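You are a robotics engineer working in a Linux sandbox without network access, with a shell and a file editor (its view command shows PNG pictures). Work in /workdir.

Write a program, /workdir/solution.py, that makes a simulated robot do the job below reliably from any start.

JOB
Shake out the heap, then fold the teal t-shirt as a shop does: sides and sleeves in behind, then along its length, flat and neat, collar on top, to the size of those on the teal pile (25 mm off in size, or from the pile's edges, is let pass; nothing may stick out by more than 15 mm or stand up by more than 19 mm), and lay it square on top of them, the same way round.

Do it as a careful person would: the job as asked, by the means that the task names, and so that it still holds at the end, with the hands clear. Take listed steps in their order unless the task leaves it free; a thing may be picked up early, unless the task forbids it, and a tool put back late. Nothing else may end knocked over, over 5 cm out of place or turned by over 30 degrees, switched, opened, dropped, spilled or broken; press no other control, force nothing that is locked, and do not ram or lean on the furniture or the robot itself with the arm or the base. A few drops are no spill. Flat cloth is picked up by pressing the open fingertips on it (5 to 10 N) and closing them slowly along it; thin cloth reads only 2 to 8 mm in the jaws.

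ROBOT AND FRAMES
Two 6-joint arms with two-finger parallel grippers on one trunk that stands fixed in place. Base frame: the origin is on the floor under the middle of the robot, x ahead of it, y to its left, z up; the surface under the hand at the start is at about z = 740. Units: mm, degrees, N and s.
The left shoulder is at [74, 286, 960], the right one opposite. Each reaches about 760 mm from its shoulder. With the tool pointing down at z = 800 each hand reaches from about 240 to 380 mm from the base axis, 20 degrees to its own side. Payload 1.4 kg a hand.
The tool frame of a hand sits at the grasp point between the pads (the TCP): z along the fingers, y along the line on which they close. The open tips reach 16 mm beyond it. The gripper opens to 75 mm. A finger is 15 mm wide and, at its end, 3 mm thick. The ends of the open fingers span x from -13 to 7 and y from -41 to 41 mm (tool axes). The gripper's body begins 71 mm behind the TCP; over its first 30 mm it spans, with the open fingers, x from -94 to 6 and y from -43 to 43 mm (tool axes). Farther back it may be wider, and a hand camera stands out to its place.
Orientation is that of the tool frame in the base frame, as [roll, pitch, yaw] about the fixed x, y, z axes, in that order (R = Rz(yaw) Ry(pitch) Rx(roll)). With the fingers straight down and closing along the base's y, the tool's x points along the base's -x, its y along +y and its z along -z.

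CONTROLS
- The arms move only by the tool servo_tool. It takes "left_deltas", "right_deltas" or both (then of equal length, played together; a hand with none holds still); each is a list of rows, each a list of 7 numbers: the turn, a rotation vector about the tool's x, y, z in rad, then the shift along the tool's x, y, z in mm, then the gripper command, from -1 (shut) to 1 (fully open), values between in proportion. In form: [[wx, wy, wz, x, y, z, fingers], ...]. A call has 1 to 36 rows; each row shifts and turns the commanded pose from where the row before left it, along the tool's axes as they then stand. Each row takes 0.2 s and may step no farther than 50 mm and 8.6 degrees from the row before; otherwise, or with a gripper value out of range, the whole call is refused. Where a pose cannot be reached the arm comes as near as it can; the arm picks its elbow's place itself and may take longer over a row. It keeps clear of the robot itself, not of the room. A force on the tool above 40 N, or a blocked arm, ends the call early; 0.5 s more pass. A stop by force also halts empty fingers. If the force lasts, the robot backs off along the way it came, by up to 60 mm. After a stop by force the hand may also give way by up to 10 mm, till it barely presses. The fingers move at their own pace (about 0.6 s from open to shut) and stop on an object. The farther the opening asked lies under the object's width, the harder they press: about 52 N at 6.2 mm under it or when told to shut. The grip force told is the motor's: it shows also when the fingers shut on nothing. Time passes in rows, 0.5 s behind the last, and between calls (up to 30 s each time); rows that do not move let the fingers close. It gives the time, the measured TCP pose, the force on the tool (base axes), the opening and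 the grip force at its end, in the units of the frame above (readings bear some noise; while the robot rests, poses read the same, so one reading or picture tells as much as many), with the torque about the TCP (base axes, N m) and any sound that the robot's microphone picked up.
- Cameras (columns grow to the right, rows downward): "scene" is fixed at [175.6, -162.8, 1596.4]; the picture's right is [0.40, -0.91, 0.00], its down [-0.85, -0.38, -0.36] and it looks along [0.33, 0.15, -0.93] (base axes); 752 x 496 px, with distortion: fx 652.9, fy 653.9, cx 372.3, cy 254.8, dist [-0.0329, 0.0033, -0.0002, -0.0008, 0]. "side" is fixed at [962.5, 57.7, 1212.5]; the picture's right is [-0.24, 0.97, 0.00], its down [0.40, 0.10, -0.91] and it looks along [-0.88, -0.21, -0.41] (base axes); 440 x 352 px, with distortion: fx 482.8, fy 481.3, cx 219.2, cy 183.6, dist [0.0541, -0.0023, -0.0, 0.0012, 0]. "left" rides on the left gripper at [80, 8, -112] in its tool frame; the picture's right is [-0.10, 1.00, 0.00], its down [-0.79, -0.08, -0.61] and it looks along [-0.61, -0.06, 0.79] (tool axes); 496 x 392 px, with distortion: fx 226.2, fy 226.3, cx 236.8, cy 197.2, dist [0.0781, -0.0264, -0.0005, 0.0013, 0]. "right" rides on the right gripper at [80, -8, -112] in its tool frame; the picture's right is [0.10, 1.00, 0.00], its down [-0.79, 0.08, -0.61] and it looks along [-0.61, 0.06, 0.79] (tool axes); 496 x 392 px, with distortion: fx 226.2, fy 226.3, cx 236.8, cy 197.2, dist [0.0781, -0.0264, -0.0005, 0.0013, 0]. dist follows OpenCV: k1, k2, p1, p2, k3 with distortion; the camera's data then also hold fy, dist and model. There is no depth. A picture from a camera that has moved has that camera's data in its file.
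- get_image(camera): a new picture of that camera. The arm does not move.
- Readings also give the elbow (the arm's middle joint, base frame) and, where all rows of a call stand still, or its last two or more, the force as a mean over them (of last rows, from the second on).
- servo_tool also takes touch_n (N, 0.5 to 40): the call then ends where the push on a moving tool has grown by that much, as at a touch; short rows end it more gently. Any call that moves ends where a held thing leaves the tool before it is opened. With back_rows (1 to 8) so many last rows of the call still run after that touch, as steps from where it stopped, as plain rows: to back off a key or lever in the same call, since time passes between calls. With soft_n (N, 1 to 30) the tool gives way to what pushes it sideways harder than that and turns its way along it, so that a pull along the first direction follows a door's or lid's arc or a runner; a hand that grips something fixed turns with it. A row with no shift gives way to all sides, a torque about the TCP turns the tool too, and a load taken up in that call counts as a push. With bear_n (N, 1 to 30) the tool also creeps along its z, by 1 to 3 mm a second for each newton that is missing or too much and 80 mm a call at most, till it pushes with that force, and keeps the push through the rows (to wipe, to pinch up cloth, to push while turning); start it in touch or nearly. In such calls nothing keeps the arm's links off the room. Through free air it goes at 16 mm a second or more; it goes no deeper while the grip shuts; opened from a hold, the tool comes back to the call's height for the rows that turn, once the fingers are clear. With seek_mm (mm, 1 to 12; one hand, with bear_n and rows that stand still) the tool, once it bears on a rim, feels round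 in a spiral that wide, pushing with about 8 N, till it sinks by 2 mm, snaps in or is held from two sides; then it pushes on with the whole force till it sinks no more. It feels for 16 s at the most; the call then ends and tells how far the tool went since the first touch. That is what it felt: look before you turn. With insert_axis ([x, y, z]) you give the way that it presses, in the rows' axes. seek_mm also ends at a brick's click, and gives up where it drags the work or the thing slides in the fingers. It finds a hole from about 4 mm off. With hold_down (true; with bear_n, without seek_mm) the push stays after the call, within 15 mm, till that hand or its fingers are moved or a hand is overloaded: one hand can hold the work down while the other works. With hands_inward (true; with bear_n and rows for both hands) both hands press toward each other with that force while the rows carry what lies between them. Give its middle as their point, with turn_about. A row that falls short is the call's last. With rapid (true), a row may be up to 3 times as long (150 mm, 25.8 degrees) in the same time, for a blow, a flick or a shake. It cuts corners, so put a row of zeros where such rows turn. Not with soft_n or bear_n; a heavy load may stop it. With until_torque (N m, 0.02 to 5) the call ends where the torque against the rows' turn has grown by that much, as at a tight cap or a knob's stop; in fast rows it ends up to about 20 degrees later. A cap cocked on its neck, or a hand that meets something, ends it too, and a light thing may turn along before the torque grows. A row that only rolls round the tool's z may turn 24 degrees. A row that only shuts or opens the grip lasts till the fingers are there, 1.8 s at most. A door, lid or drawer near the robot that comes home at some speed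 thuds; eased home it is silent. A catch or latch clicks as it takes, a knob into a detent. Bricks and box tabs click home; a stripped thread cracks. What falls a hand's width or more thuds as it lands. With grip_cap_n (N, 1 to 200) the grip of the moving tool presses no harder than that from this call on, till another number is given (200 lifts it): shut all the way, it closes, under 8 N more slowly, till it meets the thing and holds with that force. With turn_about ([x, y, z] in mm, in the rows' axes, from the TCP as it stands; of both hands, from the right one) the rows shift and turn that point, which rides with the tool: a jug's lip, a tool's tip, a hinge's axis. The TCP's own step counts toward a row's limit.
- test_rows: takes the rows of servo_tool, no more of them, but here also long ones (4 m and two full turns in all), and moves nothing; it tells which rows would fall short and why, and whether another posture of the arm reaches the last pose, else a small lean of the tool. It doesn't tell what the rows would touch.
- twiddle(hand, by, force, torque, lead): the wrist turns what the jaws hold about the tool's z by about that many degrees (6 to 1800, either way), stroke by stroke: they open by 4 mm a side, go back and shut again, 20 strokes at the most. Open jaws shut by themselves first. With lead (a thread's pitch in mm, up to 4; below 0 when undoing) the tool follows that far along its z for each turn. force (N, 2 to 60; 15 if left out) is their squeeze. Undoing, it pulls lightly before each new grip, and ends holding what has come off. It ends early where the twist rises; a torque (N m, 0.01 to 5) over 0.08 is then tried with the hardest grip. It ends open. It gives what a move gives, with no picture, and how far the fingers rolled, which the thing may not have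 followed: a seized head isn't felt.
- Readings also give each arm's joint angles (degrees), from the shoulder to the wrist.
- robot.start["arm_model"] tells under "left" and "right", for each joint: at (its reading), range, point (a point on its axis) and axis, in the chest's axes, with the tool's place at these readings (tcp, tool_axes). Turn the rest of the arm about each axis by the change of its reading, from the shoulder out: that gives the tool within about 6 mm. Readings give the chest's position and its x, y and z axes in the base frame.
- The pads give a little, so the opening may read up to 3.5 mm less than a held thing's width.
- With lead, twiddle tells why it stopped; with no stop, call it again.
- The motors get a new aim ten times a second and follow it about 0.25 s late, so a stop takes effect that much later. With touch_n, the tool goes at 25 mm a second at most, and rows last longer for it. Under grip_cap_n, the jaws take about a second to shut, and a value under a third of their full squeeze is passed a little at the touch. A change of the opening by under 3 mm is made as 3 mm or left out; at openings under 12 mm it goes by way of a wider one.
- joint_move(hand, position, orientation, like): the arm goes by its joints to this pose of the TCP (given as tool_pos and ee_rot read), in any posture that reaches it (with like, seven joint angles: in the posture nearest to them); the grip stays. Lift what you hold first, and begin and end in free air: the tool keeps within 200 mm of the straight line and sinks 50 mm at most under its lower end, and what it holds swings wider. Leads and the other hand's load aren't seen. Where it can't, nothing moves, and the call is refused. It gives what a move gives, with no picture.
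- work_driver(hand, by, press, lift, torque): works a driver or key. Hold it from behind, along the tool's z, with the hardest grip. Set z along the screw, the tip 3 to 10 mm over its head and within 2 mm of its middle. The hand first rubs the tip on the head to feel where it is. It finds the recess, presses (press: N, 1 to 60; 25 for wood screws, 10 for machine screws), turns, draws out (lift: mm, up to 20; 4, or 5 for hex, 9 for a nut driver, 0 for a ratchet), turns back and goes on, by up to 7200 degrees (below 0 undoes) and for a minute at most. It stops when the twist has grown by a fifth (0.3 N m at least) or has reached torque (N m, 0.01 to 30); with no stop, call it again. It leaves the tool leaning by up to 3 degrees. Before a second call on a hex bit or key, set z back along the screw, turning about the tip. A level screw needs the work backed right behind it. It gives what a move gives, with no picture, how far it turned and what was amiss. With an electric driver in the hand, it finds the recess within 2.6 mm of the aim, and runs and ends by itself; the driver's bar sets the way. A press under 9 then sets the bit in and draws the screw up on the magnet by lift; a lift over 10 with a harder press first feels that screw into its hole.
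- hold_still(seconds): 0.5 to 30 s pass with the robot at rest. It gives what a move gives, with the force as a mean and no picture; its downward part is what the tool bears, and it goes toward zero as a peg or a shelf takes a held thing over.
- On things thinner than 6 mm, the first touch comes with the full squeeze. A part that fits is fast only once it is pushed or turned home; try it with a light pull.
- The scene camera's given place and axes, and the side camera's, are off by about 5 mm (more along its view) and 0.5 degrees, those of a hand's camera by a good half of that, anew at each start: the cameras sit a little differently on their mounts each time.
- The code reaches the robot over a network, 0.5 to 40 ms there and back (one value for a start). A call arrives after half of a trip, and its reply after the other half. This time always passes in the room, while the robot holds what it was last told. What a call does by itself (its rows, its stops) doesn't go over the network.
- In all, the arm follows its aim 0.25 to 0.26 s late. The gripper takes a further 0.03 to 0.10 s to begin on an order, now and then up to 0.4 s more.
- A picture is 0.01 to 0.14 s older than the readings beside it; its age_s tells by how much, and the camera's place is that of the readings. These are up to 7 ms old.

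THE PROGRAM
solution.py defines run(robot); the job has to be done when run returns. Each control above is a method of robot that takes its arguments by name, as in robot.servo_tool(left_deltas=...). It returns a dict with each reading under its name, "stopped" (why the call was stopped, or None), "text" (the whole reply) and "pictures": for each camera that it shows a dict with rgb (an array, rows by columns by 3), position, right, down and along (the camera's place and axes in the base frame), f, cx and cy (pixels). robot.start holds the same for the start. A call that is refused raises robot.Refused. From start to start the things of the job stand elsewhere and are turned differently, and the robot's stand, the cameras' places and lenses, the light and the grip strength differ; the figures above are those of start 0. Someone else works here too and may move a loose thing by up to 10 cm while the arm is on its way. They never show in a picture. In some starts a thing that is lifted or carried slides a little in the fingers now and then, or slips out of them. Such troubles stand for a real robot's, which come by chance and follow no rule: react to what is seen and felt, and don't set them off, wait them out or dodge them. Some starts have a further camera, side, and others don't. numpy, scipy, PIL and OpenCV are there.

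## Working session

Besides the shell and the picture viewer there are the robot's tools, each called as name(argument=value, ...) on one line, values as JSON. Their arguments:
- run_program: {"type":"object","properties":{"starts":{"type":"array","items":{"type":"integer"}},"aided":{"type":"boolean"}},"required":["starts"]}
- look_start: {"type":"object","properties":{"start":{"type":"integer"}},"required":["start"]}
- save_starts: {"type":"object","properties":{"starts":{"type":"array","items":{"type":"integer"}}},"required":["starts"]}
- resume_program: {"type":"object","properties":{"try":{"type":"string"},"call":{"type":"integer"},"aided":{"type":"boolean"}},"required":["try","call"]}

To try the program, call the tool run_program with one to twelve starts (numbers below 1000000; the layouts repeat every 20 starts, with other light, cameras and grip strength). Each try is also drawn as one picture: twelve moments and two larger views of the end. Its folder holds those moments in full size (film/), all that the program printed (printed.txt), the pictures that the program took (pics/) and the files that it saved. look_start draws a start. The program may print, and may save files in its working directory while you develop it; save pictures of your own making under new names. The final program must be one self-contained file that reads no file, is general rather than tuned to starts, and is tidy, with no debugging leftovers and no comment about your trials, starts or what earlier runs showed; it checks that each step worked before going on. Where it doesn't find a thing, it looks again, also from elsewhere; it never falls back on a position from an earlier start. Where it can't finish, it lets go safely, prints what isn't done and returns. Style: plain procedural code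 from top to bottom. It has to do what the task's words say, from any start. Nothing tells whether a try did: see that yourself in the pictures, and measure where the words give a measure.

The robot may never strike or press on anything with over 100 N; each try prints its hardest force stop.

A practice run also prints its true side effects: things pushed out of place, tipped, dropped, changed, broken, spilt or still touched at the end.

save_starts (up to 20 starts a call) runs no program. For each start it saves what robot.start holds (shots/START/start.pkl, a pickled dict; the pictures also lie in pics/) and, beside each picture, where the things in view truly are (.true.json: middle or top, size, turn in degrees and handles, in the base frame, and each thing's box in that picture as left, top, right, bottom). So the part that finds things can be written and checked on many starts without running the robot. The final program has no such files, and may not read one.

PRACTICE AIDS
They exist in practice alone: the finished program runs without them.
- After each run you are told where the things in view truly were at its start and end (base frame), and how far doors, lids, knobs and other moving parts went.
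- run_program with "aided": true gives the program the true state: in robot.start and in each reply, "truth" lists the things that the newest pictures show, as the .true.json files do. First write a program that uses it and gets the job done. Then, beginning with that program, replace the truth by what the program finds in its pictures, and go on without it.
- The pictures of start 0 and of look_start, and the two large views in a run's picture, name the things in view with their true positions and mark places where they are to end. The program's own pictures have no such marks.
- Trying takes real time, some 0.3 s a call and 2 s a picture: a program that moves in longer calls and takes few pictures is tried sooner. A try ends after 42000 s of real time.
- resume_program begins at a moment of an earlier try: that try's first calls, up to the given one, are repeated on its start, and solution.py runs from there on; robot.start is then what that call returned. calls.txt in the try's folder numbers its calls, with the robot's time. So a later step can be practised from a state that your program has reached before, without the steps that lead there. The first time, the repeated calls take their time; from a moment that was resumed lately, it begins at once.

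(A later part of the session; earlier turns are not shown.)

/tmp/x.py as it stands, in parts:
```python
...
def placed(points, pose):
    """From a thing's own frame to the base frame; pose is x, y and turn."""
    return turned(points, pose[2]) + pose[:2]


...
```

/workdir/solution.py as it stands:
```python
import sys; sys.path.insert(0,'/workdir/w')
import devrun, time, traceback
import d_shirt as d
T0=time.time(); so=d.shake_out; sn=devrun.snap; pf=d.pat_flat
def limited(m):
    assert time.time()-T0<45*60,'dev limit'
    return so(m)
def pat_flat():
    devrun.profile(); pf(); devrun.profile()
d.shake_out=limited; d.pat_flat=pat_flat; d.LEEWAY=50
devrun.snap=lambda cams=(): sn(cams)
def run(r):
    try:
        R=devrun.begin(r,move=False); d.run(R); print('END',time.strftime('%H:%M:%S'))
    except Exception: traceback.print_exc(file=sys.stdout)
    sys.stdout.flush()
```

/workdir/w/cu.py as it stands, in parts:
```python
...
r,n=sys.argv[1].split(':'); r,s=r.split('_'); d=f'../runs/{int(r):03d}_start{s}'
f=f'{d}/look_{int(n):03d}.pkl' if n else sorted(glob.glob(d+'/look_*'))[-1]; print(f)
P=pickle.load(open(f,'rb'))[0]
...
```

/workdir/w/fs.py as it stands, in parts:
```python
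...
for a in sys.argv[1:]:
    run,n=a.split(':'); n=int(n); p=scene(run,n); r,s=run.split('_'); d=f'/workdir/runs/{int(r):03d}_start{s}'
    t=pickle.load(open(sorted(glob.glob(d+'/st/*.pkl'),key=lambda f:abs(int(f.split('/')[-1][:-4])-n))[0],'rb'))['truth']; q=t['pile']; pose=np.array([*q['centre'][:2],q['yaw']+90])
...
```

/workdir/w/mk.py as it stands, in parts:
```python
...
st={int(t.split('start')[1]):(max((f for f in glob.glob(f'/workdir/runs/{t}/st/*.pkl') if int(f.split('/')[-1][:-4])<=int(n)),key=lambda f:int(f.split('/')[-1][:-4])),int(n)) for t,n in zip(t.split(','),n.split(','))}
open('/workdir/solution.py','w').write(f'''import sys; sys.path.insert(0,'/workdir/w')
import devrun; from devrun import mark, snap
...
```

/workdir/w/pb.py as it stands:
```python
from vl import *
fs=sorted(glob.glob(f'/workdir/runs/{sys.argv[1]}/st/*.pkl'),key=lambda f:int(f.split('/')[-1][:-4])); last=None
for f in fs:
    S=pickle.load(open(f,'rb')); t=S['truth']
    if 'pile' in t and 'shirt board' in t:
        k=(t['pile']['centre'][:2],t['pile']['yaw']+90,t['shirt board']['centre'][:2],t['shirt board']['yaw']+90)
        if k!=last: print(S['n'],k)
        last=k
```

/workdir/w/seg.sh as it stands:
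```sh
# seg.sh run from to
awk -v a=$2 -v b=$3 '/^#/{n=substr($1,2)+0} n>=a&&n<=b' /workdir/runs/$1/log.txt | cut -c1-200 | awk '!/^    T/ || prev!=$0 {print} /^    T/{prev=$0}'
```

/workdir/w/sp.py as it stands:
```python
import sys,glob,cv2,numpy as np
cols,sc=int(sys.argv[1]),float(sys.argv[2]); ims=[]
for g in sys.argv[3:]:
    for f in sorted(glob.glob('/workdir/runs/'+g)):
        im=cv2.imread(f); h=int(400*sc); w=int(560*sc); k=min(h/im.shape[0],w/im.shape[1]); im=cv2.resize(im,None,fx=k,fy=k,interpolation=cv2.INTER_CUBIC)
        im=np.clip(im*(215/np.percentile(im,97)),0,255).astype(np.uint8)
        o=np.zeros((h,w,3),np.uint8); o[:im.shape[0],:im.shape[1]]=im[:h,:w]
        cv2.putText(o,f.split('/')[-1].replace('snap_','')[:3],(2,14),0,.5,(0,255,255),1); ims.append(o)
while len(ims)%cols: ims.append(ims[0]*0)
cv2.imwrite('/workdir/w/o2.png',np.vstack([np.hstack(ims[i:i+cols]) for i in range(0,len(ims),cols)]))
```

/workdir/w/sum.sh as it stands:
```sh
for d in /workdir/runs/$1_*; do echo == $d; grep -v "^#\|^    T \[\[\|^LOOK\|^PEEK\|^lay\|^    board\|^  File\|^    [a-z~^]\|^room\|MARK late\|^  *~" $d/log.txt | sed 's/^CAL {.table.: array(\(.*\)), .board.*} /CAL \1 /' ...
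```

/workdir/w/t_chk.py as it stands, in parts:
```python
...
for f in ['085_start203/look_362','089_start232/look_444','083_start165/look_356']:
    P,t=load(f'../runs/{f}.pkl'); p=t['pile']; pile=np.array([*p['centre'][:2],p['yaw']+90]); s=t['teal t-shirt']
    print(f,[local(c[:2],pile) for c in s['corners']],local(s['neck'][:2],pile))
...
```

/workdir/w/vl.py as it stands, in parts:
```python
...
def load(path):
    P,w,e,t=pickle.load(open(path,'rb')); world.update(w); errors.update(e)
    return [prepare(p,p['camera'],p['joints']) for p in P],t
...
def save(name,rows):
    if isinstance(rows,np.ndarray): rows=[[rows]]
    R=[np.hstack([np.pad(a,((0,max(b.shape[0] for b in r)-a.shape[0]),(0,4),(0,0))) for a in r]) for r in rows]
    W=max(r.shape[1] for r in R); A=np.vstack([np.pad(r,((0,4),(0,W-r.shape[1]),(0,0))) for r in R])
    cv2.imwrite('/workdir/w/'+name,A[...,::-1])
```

```bash
cd /workdir; sh w/sum.sh 091 330 | grep -v ^skim
```

```text
== /workdir/runs/091_start243
CALSHARE 0.936318407960199
CAL [ 563.2, -335.1,   -3.2] [-1.7 -2.1  0.4]
MARK find_bearings 26 01:07:41
board [ 398.8 -477.1    2.3] goal [ 395. -599.    0.]
MARK make_room 48 01:08:44
MARK take_heap 62 01:10:28
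diagonal 769.0295175102362
sleeve [908.6 207.4 -46.7] 0.9702970297029703
neck [900.4 215.6 -45.5] 0.9565217391304348 [3.7 0.3]
MARK take_shoulders 102 01:28:01
shoulders 413.8316387685938
corner [ 397.5 -138.1] [398.8 -56.2] -146.9158193842969
side 607.3831656132705
MARK take_one_side 131 01:44:06
inspect [707.1 297.5  -6.2] 0.9322033898305084 [707.9 290.4  -4.8] 1.0
print 0.0
fold [(131.0, -100), (148.0, -500)] slack [-11.8  -1.5] [707.1 297.5  -4.6]
strip [679.6 293.1  -2.2] [679.6 293.1  -2.2]
MARK fold_second_side 152 01:49:21
widths [273.0, 274.5, 279.5]
swing [802.9 263.  -46.2] -5.368141628830131
MARK swing_round 169 01:52:35
end [781.6 281.9 -41.8] 0.7294117647058823
lane 121.5 {'left': -639.5, 'right': -642.5} [769.4 292.  -39.1] [762.3 297.6 -37.3]
follow [656.8  34.7 -90. ] [678.6  24.1 -89.6] 1.0
stroke {'left': -108.57974704434646, 'right': 130.16937279134376} -320.0 [625.9 118.6 -37.3] [678.6  24.1 -92. ]
overlap -40 63.0 4.285228465324925
overlap 14.0 93.5 3.378737828429288
overlap 25.0 {'left': 8.938608601409944, 'right': -8.938608601409944}
overlap (104.5, 0.007292763957540079)
MARK fold_length 215 02:08:48
packet [419.   21.7   0.3] 106.5 -0.03504578235151064 [[-139, -140, -142, -143, -145, -146, -147, -150, -150, -150, -147, -144, -129, -125], [140, 140, 140, 140, 142, 143, 142, 142, 142, 141, 140, 141, 138, 136]]
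grips {'left': array([ 35.2, 111.3, 741.5]), 'right': array([  33.9, -110.9,  742.5])}
MARK push_away 259 02:20:12
packet [625.5  26.1  -0.6] 104.0 0.028752345215759863 [[-136, -138, -140, -142, -144, -143, -144, -147, -147, -148, -146, -143, -133, -132], [135, 139, 140, 141, 143, 144, 143, 143, 140, 141, 140, 141, 136, 134]]
board [ 394.2 -601.7    1.8] goal [ 382.5 -276.9   -0. ]
board [ 398.  -379.8    4. ] goal [407.5  23.1  -0. ]
board [ 387.1 -138.6    4. ] goal [407.5  23.1  -0. ]
follow [625.5  26.1  -0.6] [624.3  26.5  -0.5] 1.0
grips {'left': array([ 34.3, 105.4, 745.9]), 'right': array([  35.4, -107.7,  744.7])}
MARK stack 383 02:34:15
JUDGE corners [[158, 126, 11], [-170, 138, 27], [-187, -139, 11], [147, -132, 19]] neck [178, 18, 2] middle [-27, 2, 12] top 42.0 own [[114, 86, 8], [49, -27, 6], [2, -8, 5], [-42, 24, 7]] pile in board [-5.5  4.7] 1.6873062367766898
JUDGE corners [[157, 127, 12], [-175, 138, 8], [-187, -139, 11], [142, -139, 7]] neck [177, 18, 2] middle [-27, 2, 12] top 38.0 own [[114, 86, 8], [49, -27, 6], [2, -8, 5], [-42, 24, 7]] pile in board [-5.5  4.7] 1.6873062367766898
JUDGE corners [[157, 127, 12], [-176, 138, 8], [-187, -139, 11], [142, -139, 7]] neck [176, 18, 2] middle [-27, 2, 12] top 38.0 own [[113, 86, 8], [49, -26, 6], [2, -8, 5], [-42, 24, 7]] pile in board [-5.5  4.7] 1.6873062367766898
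JUDGE corners [[155, 128, 13], [-176, 139, 7], [-187, -139, 12], [142, -139, 7]] neck [176, 18, 2] middle [-27, 2, 12] top 35.0 own [[113, 86, 8], [49, -26, 6], [2, -8, 5], [-42, 24, 7]] pile in board [-5.5  4.7] 1.6873062367766898
JUDGE corners [[155, 125, 14], [-176, 139, 7], [-188, -137, 15], [142, -139, 7]] neck [176, 18, 2] middle [-27, 2, 11] top 35.0 own [[113, 86, 8], [49, -26, 6], [2, -8, 5], [-42, 24, 7]] pile in board [-5.5  4.7] 1.6873062367766898
JUDGE corners [[155, 124, 15], [-176, 139, 7], [-192, -137, 7], [142, -139, 7]] neck [176, 18, 2] middle [-27, 2, 11] top 34.0 own [[113, 86, 8], [49, -27, 6], [2, -8, 5], [-43, 24, 7]] pile in board [-5.5  4.7] 1.6873062367766898
MARK pat_flat 412 02:37:30
pile [-1.2 15.7 13.3  9.4] 110.5 -0.017944250871079863
JUDGE corners [[155, 125, 14], [-176, 139, 7], [-192, -137, 7], [142, -139, 7]] neck [175, 18, 2] middle [-27, 2, 11] top 33.0 own [[113, 85, 8], [49, -27, 6], [2, -8, 5], [-43, 24, 7]] pile in board [-5.5  4.7] 1.6873062367766898
MARK check_pile 421 02:37:48
board [391.7  22.5   2.3] goal [ 403.  -477.4    2.3]
board [ 400.3 -212.4    2.9] goal [ 403.  -477.4    2.3]
board [ 387.8 -449.3   -3.1] goal [ 403.  -477.4    2.3]
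JUDGE corners [[156, 124, 14], [-176, 139, 7], [-192, -137, 7], [142, -139, 7]] neck [176, 18, 2] middle [-27, 2, 11] top 33.0 own [[113, 86, 8], [49, -27, 6], [2, -8, 5], [-42, 24, 7]] pile in board [-6.3  6.3] 1.7580181365761662
MARK put_board_back 487 02:44:25
END 02:44:25
013 048 057 071 093 117 140 161 178 197 201 205 212 224 268 291 314 335 342 392 410 421 446 469 487 
== /workdir/runs/091_start254
CALSHARE 0.9931237721021611
CAL [ 649.9, -169.9,   12.6] [ 0.3 -0.7 -0.3]
MARK find_bearings 26 01:07:42
board [ 518.9 -381.8    9.7] goal [ 430. -599.    0.]
MARK make_room 51 01:08:52
MARK take_heap 66 01:12:54
diagonal 711.9312964865551
diagonal 789.05509915939
sleeve [961.5 287.5 -47.5] 0.9306930693069307
neck [947.8 282.7 -47.5] 0.8260869565217391 [-13.6  -4.9]
MARK take_shoulders 124 01:40:24
shoulders 398.87366373541585
corner [ 390.2 -123.8] [389.4 -50. ] -139.43683186770792
side 615.4917114385357
MARK take_one_side 153 01:56:20
inspect [679.9 297.7  -1.7] 0.9491525423728814 [657.7 297.3   1.8] 0.9333333333333333
print 0.0
fold [(157.0, -100), (151.0, -500)] slack [-13.3 -10.7] [679.9 297.7  -0.2]
strip [684.4 300.   -1. ] [684.4 300.   -2.8]
MARK fold_second_side 174 02:02:37
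widths [269.0, 277.5, 285.0]
swing [816.7 252.6 -50. ] 0
MARK swing_round 191 02:06:36
end [798.9 285.1 -45.2] 0.8823529411764706
lane 120.0 {'left': -650.5, 'right': -636.0} [797.7 286.2 -44.5] [783.1 299.4 -40.6]
follow [657.   36.7 -90. ] [668.6  42.3 -88.2] 0.9552238805970149
stroke {'left': -104.81360059937553, 'right': 128.12359401168175} -320.0 [629.  119.8 -40.6] [668.6  42.3 -89.1]
overlap -40 91.0 4.357190590148893
overlap -28.0 101.0 3.7559586440389165
overlap -28.0 {'left': 9.34567701158743, 'right': -9.34567701158743}
overlap (100.0, 0.022822299651568213)
MARK fold_length 236 02:22:16
packet [378.7  28.7   3. ] 100.0 -0.004294627663885302 [[-151, -143, -140, -141, -141, -141, -142, -142, -142, -140, -138, -132, -131, -136], [140, 140, 141, 140, 140, 140, 140, 140, 139, 139, 138, 137, 136, 129]]
grips {'left': array([ 35.8, 119. , 740.3]), 'right': array([  34.5, -116.6,  741.3])}
MARK push_away 280 02:33:57
packet [619.7  42.    3.7] 97.5 -0.05949477351916377 [[-137, -140, -141, -142, -141, -140, -139, -140, -141, -140, -137, -133, -128, -136], [139, 142, 141, 142, 141, 140, 140, 139, 138, 137, 137, 135, 133, 128]]
board [ 445.  -590.2    5.7] goal [ 376.7 -261.     0. ]
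board [ 403.2 -359.6    3.6] goal [401.7  39.    0. ]
board [ 388.4 -116.7    4.2] goal [401.7  39.    0. ]
board [385.9  10.9   2.6] goal [401.7  39.    0. ]
follow [619.7  42.    3.7] [620.   41.8   3.7] 1.0
grips {'left': array([ 35.2, 110. , 744. ]), 'right': array([  37.6, -112.9,  742.3])}
MARK stack 421 02:46:27
JUDGE corners [[-142, 120, 10], [-113, -146, 14], [195, -122, 2], [193, 147, -8]] neck [214, 24, -18] middle [33, 4, 10] top 35.0 own [[141, 55, 7], [121, -46, 4], [130, 40, 13], [74, -8, 4]] pile in board [-65.   10.3] -4.576838867045802
JUDGE corners [[-143, 120, 6], [-113, -146, 14], [194, -121, -5], [191, 147, -8]] neck [214, 25, -18] middle [33, 4, 10] top 33.0 own [[141, 55, 7], [121, -46, 4], [130, 40, 13], [74, -8, 4]] pile in board [-65.   10.3] -4.576838867045802
JUDGE corners [[-144, 120, 7], [-113, -145, 14], [194, -120, -5], [191, 148, -8]] neck [213, 26, -18] middle [33, 5, 9] top 32.0 own [[141, 56, 7], [121, -46, 4], [129, 41, 13], [73, -7, 4]] pile in board [-65.    9.3] -4.576838867045802
JUDGE corners [[-143, 121, 7], [-113, -145, 14], [194, -119, -5], [191, 148, -8]] neck [213, 26, -18] middle [33, 5, 9] top 32.0 own [[141, 56, 7], [121, -46, 4], [129, 41, 13], [73, -7, 4]] pile in board [-65.    9.3] -4.576838867045802
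JUDGE corners [[-143, 121, 7], [-113, -143, 17], [194, -120, -5], [191, 148, -8]] neck [213, 26, -18] middle [33, 5, 9] top 33.0 own [[141, 56, 7], [121, -46, 4], [129, 41, 12], [73, -7, 4]] pile in board [-65.    9.3] -4.576838867045802
JUDGE corners [[-143, 120, 7], [-117, -146, 11], [194, -121, -5], [190, 148, -11]] neck [214, 25, -18] middle [33, 4, 9] top 32.0 own [[141, 55, 7], [122, -47, 4], [129, 40, 12], [74, -8, 4]] pile in board [-65.   10.3] -4.576838867045802
MARK pat_flat 450 02:49:24
pile [-19.7  10.1  42.3   1.8] 133.0 0.01609311740890726
JUDGE corners [[-142, 121, 8], [-117, -146, 11], [194, -121, -5], [190, 148, -12]] neck [214, 25, -18] middle [33, 4, 9] top 32.0 own [[141, 55, 7], [122, -47, 4], [129, 40, 12], [74, -8, 4]] pile in board [-65.   10.3] -4.576838867045802
MARK check_pile 459 02:49:40
board [399.5  32.   -2.4] goal [ 523.1 -382.4    9.7]
board [ 436. -209.   -2.] goal [ 523.1 -382.4    9.7]
board [ 474.7 -376.8    1.6] goal [ 523.1 -382.4    9.7]
board [ 482.3 -339.1    5. ] goal [ 523.1 -382.4    9.7]
JUDGE corners [[190, 147, -13], [-141, 124, 8], [-119, -144, 11], [192, -123, -5]] neck [212, 24, -18] middle [32, 4, 9] top 32.0 own [[141, 55, 7], [120, -46, 4], [129, 40, 12], [73, -8, 4]] pile in board [-63.3  10.3] -3.979818723324831
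MARK put_board_back 544 02:58:16
END 02:58:16
013 051 060 075 095 115 139 162 183 200 218 222 226 233 245 289 312 335 355 373 380 430 448 459 484 506 525 544 
```

View /workdir/runs/091_start243/film.png

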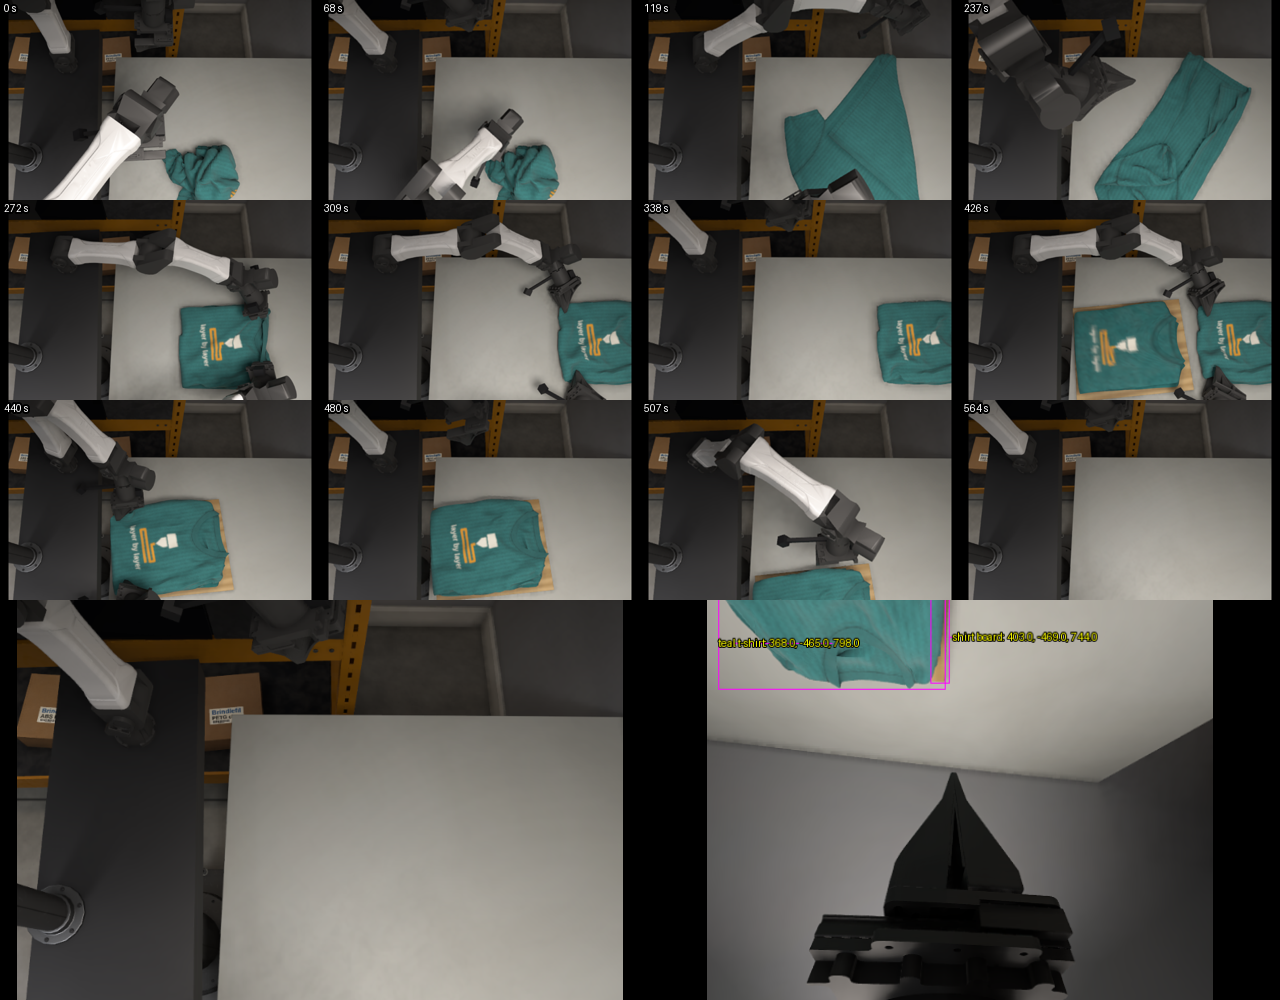

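```bash
cd /workdir/w && sh seg.sh 091_start254 380 421 | cut -c1-200; python3 pb.py 091_start254 | awk '$1>=378 && $1<=425'; sh seg.sh 091_start243 342 383 | cut -c1-200;  python3 pb.py 091_start243 | awk '$1>=340 && $1<=385'; python3 sp.py 5 0.68 '091_start254/snap_3[89]*scene.png' '091_start254/snap_4*scene.png' '091_start254/snap_3[89]*side.png' '091_start254/snap_4*side.png'
```

```text
#380 3r 463.5s 8R  |l 334,260,1113 e0,-2,2 F1,0,-0 w0.0 |r 337,-304,1113 e-0,-4,2 F-1,0,-0 w0.0
LOOK 380
    T [[889, 100, 747], [870, 3, 745], [884, 86, 753], [820, 42, 745]] neck [930, 53, 745] open 0.27 top 784.0
follow [619.7  42.    3.7] [620.   41.8   3.7] 1.0
#381 8r 466.0s 7R  |l 639,206,849 e1,-3,7 F-3,-1,1 w44.5 |r 660,-122,849 e4,-4,8 F-7,0,2 w45.4
#382 3r 466.9s 2  |l 637,206,795 e-1,-3,4 F-4,-0,2 w44.5 |r 659,-121,794 e3,-3,5 F-4,0,2 w45.4
#383 3r 468.1s 3  |l 640,206,773 e2,-2,20 F-6,-1,4 w44.5 |r 661,-120,770 e5,-2,18 F-5,-1,4 w45.4
#384 10r 469.8s 5  |l 644,190,774 e3,9,3 F0,2,1 w44.5 |r 659,-95,771 e2,-5,3 F2,-0,-0 w45.4
#387 23r 471.2s 4  |l 646,156,775 e-1,3,4 F-4,0,2 w44.5 |r 662,-67,777 e4,-5,9 F-4,-0,2 w45.4
#390 35r 473.0s 1  |l 648,156,777 e1,2,6 F-2,1,1 w8.0 |r 662,-66,776 e4,-5,8 F0,0,-0 w5.4
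grips {'left': array([ 35.2, 110. , 744. ]), 'right': array([  37.6, -112.9,  742.3])}
#391 36r 474.6s 5  |l 631,168,832 e1,-3,-7 F4,-1,-2 w8.3 |r 646,-81,827 e-1,2,-9 F5,2,-2 w5.4
    T [[858, 102, 747], [837, 4, 745], [852, 88, 752], [786, 45, 745]] neck [899, 54, 745] open 0.25 top 837.0
#394 69r 477.6s 11  |l 397,162,866 e1,-2,-1 F1,-1,-3 w8.0 |r 394,-90,856 e2,-3,-4 F2,-0,-1 w5.4
    T [[620, 79, 747], [592, -19, 759], [609, 66, 760], [556, 23, 778]] neck [656, 34, 742] open 0.25 top 873.0
#397 56r 479.7s 6  |l 282,157,876 e6,-4,6 F4,1,-2 w8.0 |r 276,-79,869 e4,2,3 F2,1,-1 w5.1
    T [[511, 81, 795], [478, -16, 792], [498, 68, 802], [436, 27, 792]] neck [582, 41, 767] open 0.27 top 889.0
#400 35r 481.1s 4  |l 241,154,829 e9,-5,9 F0,1,1 w8.0 |r 235,-73,824 e8,5,7 F-0,-2,2 w5.1
    T [[483, 82, 795], [450, -16, 792], [469, 69, 800], [407, 27, 792]] neck [550, 43, 769] open 0.28 top 846.0
#403 23r 482.2s 1  |r 232,-75,823 e5,3,6 F0,-2,0 w30.1
#404 39r 483.9s 6  |r 232,-146,864 e-3,-1,-2 F-0,1,-1 w30.1
    T [[482, 82, 794], [450, -16, 791], [468, 69, 800], [407, 27, 791]] neck [550, 43, 769] open 0.28 top 846.0
#407 20r 485.0s 1  |r 233,-146,865 e-3,-1,-2 F-0,1,-1 w0.0
#408 35r 486.5s 5  |r 237,-59,811 e5,2,6 F-1,-2,4 w0.0
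#411 20r 487.6s 1  |l 240,155,828 e8,-4,7 F0,0,0 w29.8
#412 39r 489.4s 6  |l 240,223,869 e-1,-1,-1 F-2,-1,-2 w29.8
#415 18r 490.7s 3  |r 231,-64,865 e-0,-2,-2 F0,0,-1 w0.0
#418 9r 492.3s 5R  |l 414,248,1044 e-0,-1,5 F-3,-1,-2 w29.8 |r 411,-171,1036 e-1,-4,0 F-3,-0,-3 w0.0
#421 2r 493.8s 4R  |l 336,259,1118 e1,-2,7 F1,1,2 w29.8 |r 340,-298,1115 e3,2,4 F2,0,2 w0.0
MARK stack 421 02:46:27
    T [[482, 82, 794], [450, -15, 791], [469, 69, 800], [407, 28, 791]] neck [550, 43, 769] open 0.29 top 822.0
    board [398.0, 33.0, 744.0] -3.0 [399.5  32.   -2.4]
394 ([349.0, 41.0], -6.0, [398.0, 33.0], -3.0)
397 ([335.0, 44.0], -7.0, [398.0, 33.0], -3.0)
412 ([335.0, 45.0], -7.0, [398.0, 33.0], -3.0)
#342 4r 417.8s 8R  |l 335,261,1112 e1,-0,1 F2,-2,3 w0.0 |r 338,-301,1110 e1,-1,-1 F1,-0,1 w0.0
LOOK 342
    T [[927, 108, 748], [862, 0, 746], [813, 17, 745], [767, 52, 750]] neck [958, 12, 742] open 0.28 top 786.0
follow [625.5  26.1  -0.6] [624.3  26.5  -0.5] 1.0
#343 5r 420.4s 7R  |l 653,188,848 e0,-1,8 F-2,0,0 w45.5 |r 660,-132,842 e3,-4,9 F-2,-0,2 w44.5
#344 1r 421.3s 2  |l 651,188,793 e-1,-1,5 F-2,-0,0 w45.5 |r 656,-132,786 e-0,-4,5 F-5,-0,2 w44.5
#345 2r 422.4s 3  |l 653,188,773 e1,-1,22 F-5,-1,4 w45.5 |r 661,-131,764 e5,-3,21 F-6,-1,5 w44.5
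#346 9r 424.0s 5  |l 657,171,774 e3,10,3 F4,4,-0 w45.5 |r 658,-101,766 e-1,-1,4 F0,1,0 w44.5
#349 25r 425.5s 4  |l 655,133,775 e-1,-0,4 F-1,0,1 w45.5 |r 664,-75,771 e1,-2,9 F-3,-1,2 w44.5
#352 26r 426.6s 1  |l 657,133,777 e0,-0,6 F-4,-1,2 w7.3 |r 664,-75,770 e1,-2,8 F-0,-1,0 w5.7
grips {'left': array([ 34.3, 105.4, 745.9]), 'right': array([  35.4, -107.7,  744.7])}
#353 48r 428.2s 5  |l 641,147,832 e-0,-2,-7 F4,-1,-2 w7.3 |r 648,-89,821 e1,1,-10 F6,0,-2 w5.7
    T [[904, 107, 748], [836, 0, 746], [787, 18, 745], [739, 55, 750]] neck [935, 11, 742] open 0.27 top 834.0
#356 99r 431.4s 12  |l 371,146,868 e1,-0,-0 F2,0,-2 w7.3 |r 407,-93,854 e2,-3,-4 F2,1,-3 w5.7
    T [[632, 137, 747], [584, 21, 774], [545, 36, 795], [499, 65, 797]] neck [671, 52, 742] open 0.27 top 873.0
#359 58r 433.1s 5R  |l 257,124,875 e5,-4,3 F1,-0,-2 w7.0 |r 288,-100,867 e6,2,3 F2,0,-0 w5.7
    T [[526, 122, 795], [468, 6, 793], [420, 21, 792], [373, 50, 795]] neck [584, 57, 768] open 0.28 top 886.0
#362 55r 434.6s 4R  |l 218,120,827 e8,-3,4 F0,-0,1 w7.0 |r 244,-104,822 e7,3,7 F0,-1,1 w5.7
    T [[494, 121, 795], [437, 4, 793], [389, 19, 792], [342, 48, 794]] neck [562, 57, 789] open 0.3 top 839.0
#365 26r 435.7s 1  |r 244,-105,821 e7,2,7 F0,-0,1 w29.6
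#366 45r 437.4s 6  |r 248,-173,862 e-3,-3,-3 F-0,1,-2 w29.6
#369 27r 438.5s 1  |r 248,-173,862 e-4,-3,-3 F-1,0,-2 w0.0
#370 44r 440.0s 5  |r 244,-89,810 e2,0,7 F0,-0,2 w0.0
    T [[494, 121, 795], [437, 4, 793], [389, 19, 792], [342, 48, 794]] neck [561, 57, 789] open 0.3 top 839.0
#373 25r 441.1s 1  |l 214,121,825 e4,-2,2 F-0,0,0 w29.9
#374 43r 442.9s 6R  |l 215,188,870 e-1,-1,0 F-1,-1,-1 w29.9
#377 19r 444.1s 3  |r 239,-92,863 e-3,-3,-2 F0,0,-1 w0.0
#380 2r 446.0s 6  |l 416,207,1040 e1,-3,2 F1,1,1 w29.9 |r 412,-200,1035 e-2,-3,1 F-3,-0,-2 w0.0
#383 3r 447.5s 4R  |l 337,260,1114 e3,-1,3 F0,1,0 w29.9 |r 339,-300,1115 e2,-0,3 F1,1,2 w0.0
MARK stack 383 02:34:15
    T [[494, 121, 795], [437, 4, 793], [389, 19, 792], [342, 48, 794]] neck [562, 57, 789] open 0.3 top 829.0
    board [394.0, 23.0, 744.0] 2.0 [391.7  22.5   2.3]
```

View /workdir/w/o2.png

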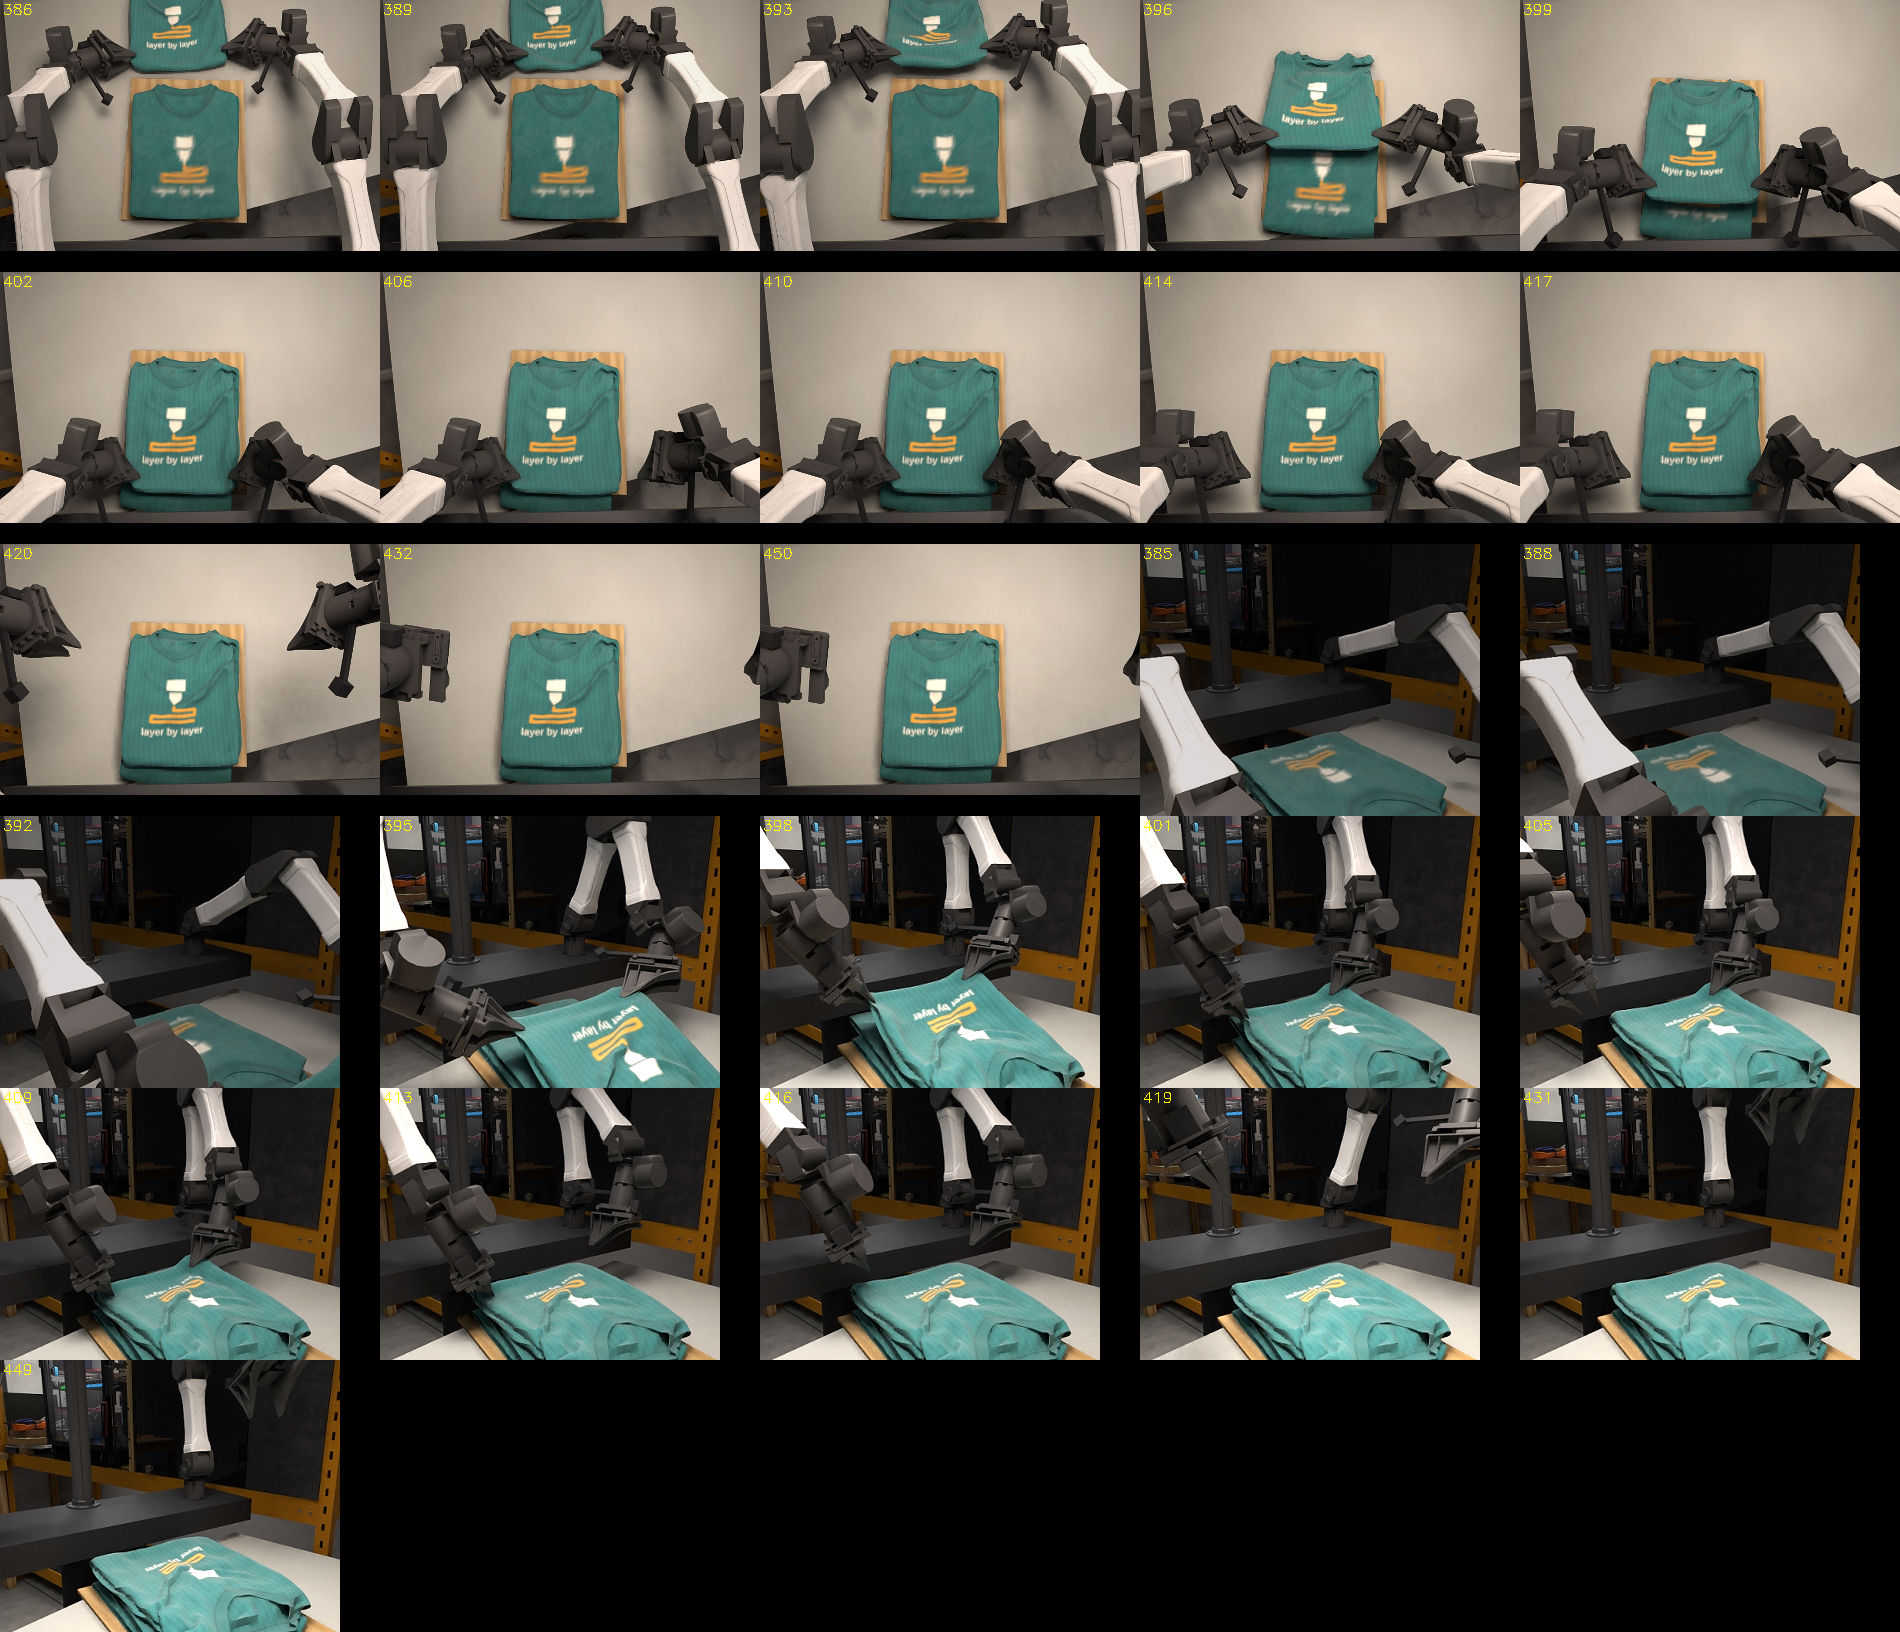

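```bash
cd /workdir/w && cat > pf.py <<'E'
"""pf.py run_start:n,.. : low views, levelled, with lines at 0,10..40 mm over the pile's middle and near side"""
from vl import *
rows=[]
for a in sys.argv[1:]:
    r,ns=a.split(':'); r,s=r.split('_'); d=glob.glob(f'/workdir/runs/{int(r):03d}_start{s}')[0]
    for n in ns.split(','):
        P,t=load(f'{d}/look_{int(n):03d}.pkl'); ims=[]
        for p in P[2:]:
            place,axes=eye(p); pile=world['pile']; sd=SIDE[p['camera']]
            X,Z=np.meshgrid(np.arange(-230,230,.5),np.arange(70,-55,-.5))
            Q=np.dstack([placed(np.dstack([X,X*0+sd*110]),pile),Z+787]); ray=(Q-place)@axes; x,y=ray[...,0]/ray[...,2],ray[...,1]/ray[...,2]
            k1,k2=p['dist'][:2]; r2=x*x+y*y; sc=1+k1*r2+k2*r2*r2
            im=cv2.remap(p['rgb'],(p['f']*x*sc+p['cx']).astype('f4'),(p['fy']*y*sc+p['cy']).astype('f4'),cv2.INTER_CUBIC)
            im=np.clip(im*(200/np.percentile(im,90)),0,255).astype(np.uint8)
            for z in range(0,41,10): im[140-2*z,::12]=(255,255,0)
            cv2.putText(im,f'{s}:{n} {p["camera"]} z{place[2]-787:.0f}',(4,14),0,.5,(255,0,0)); ims.append(im)
        rows.append(ims)
save('o.png',rows)
E
python3 pf.py 91_243:392,410 91_254:430,448; ls -ld --time-style=full-iso ../runs/0[4-8]*/solution.py | awk '{print $7,$9}' | sed 's/\.[0-9]* / /;s/..\/runs\///;s/\/solution.py//' | tr '\n' ' '
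```

```text
01:39:06 040_start25 01:42:50 041_start25 01:48:59 042_start25 01:53:16 043_start25 02:00:06 044_start25 02:02:46 045_start25 02:07:44 046_start25 02:15:01 047_start25 02:20:20 048_start25 02:27:24 049_start25 02:31:38 050_start25 02:36:03 051_start25 02:39:53 052_start25 02:48:57 053_start25 02:59:39 054_start25 03:03:12 055_start25 03:07:44 056_start25 03:15:53 057_start25 03:26:35 058_start25 03:38:54 059_start25 03:53:58 060_start25 03:58:32 061_start25 04:16:38 062_start25 04:22:54 063_start25 04:34:04 064_start25 05:11:44 065_start32 06:01:47 066_start40 06:01:45 066_start53 06:32:57 067_start46 06:32:58 067_start58 07:04:49 068_start46 07:06:41 069_start46 07:06:39 069_start58 08:01:23 070_start46 08:24:00 071_start46 08:49:10 072_start81 08:49:10 072_start92 09:07:29 073_start32 09:07:29 073_start81 09:59:44 074_start86 09:59:44 074_start97 10:17:40 075_start86 10:17:40 075_start97 10:45:45 076_start102 10:45:46 076_start115 11:19:55 077_start124 11:19:56 077_start130 12:26:34 078_start130 12:30:17 079_start133 12:30:16 079_start144 13:33:59 080_start148 13:34:00 080_start156 14:28:09 081_start159 14:28:08 081_start160 15:31:23 082_start0 15:31:24 082_start3 15:36:37 083_start165 15:36:36 083_start177 17:01:50 084_start180 17:01:51 084_start199 18:06:12 085_start203 18:06:12 085_start213 19:27:23 086_start203 20:18:14 087_start203 20:24:23 088_start211 20:24:24 088_start220 21:24:07 089_start224 21:24:06 089_start232 
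```

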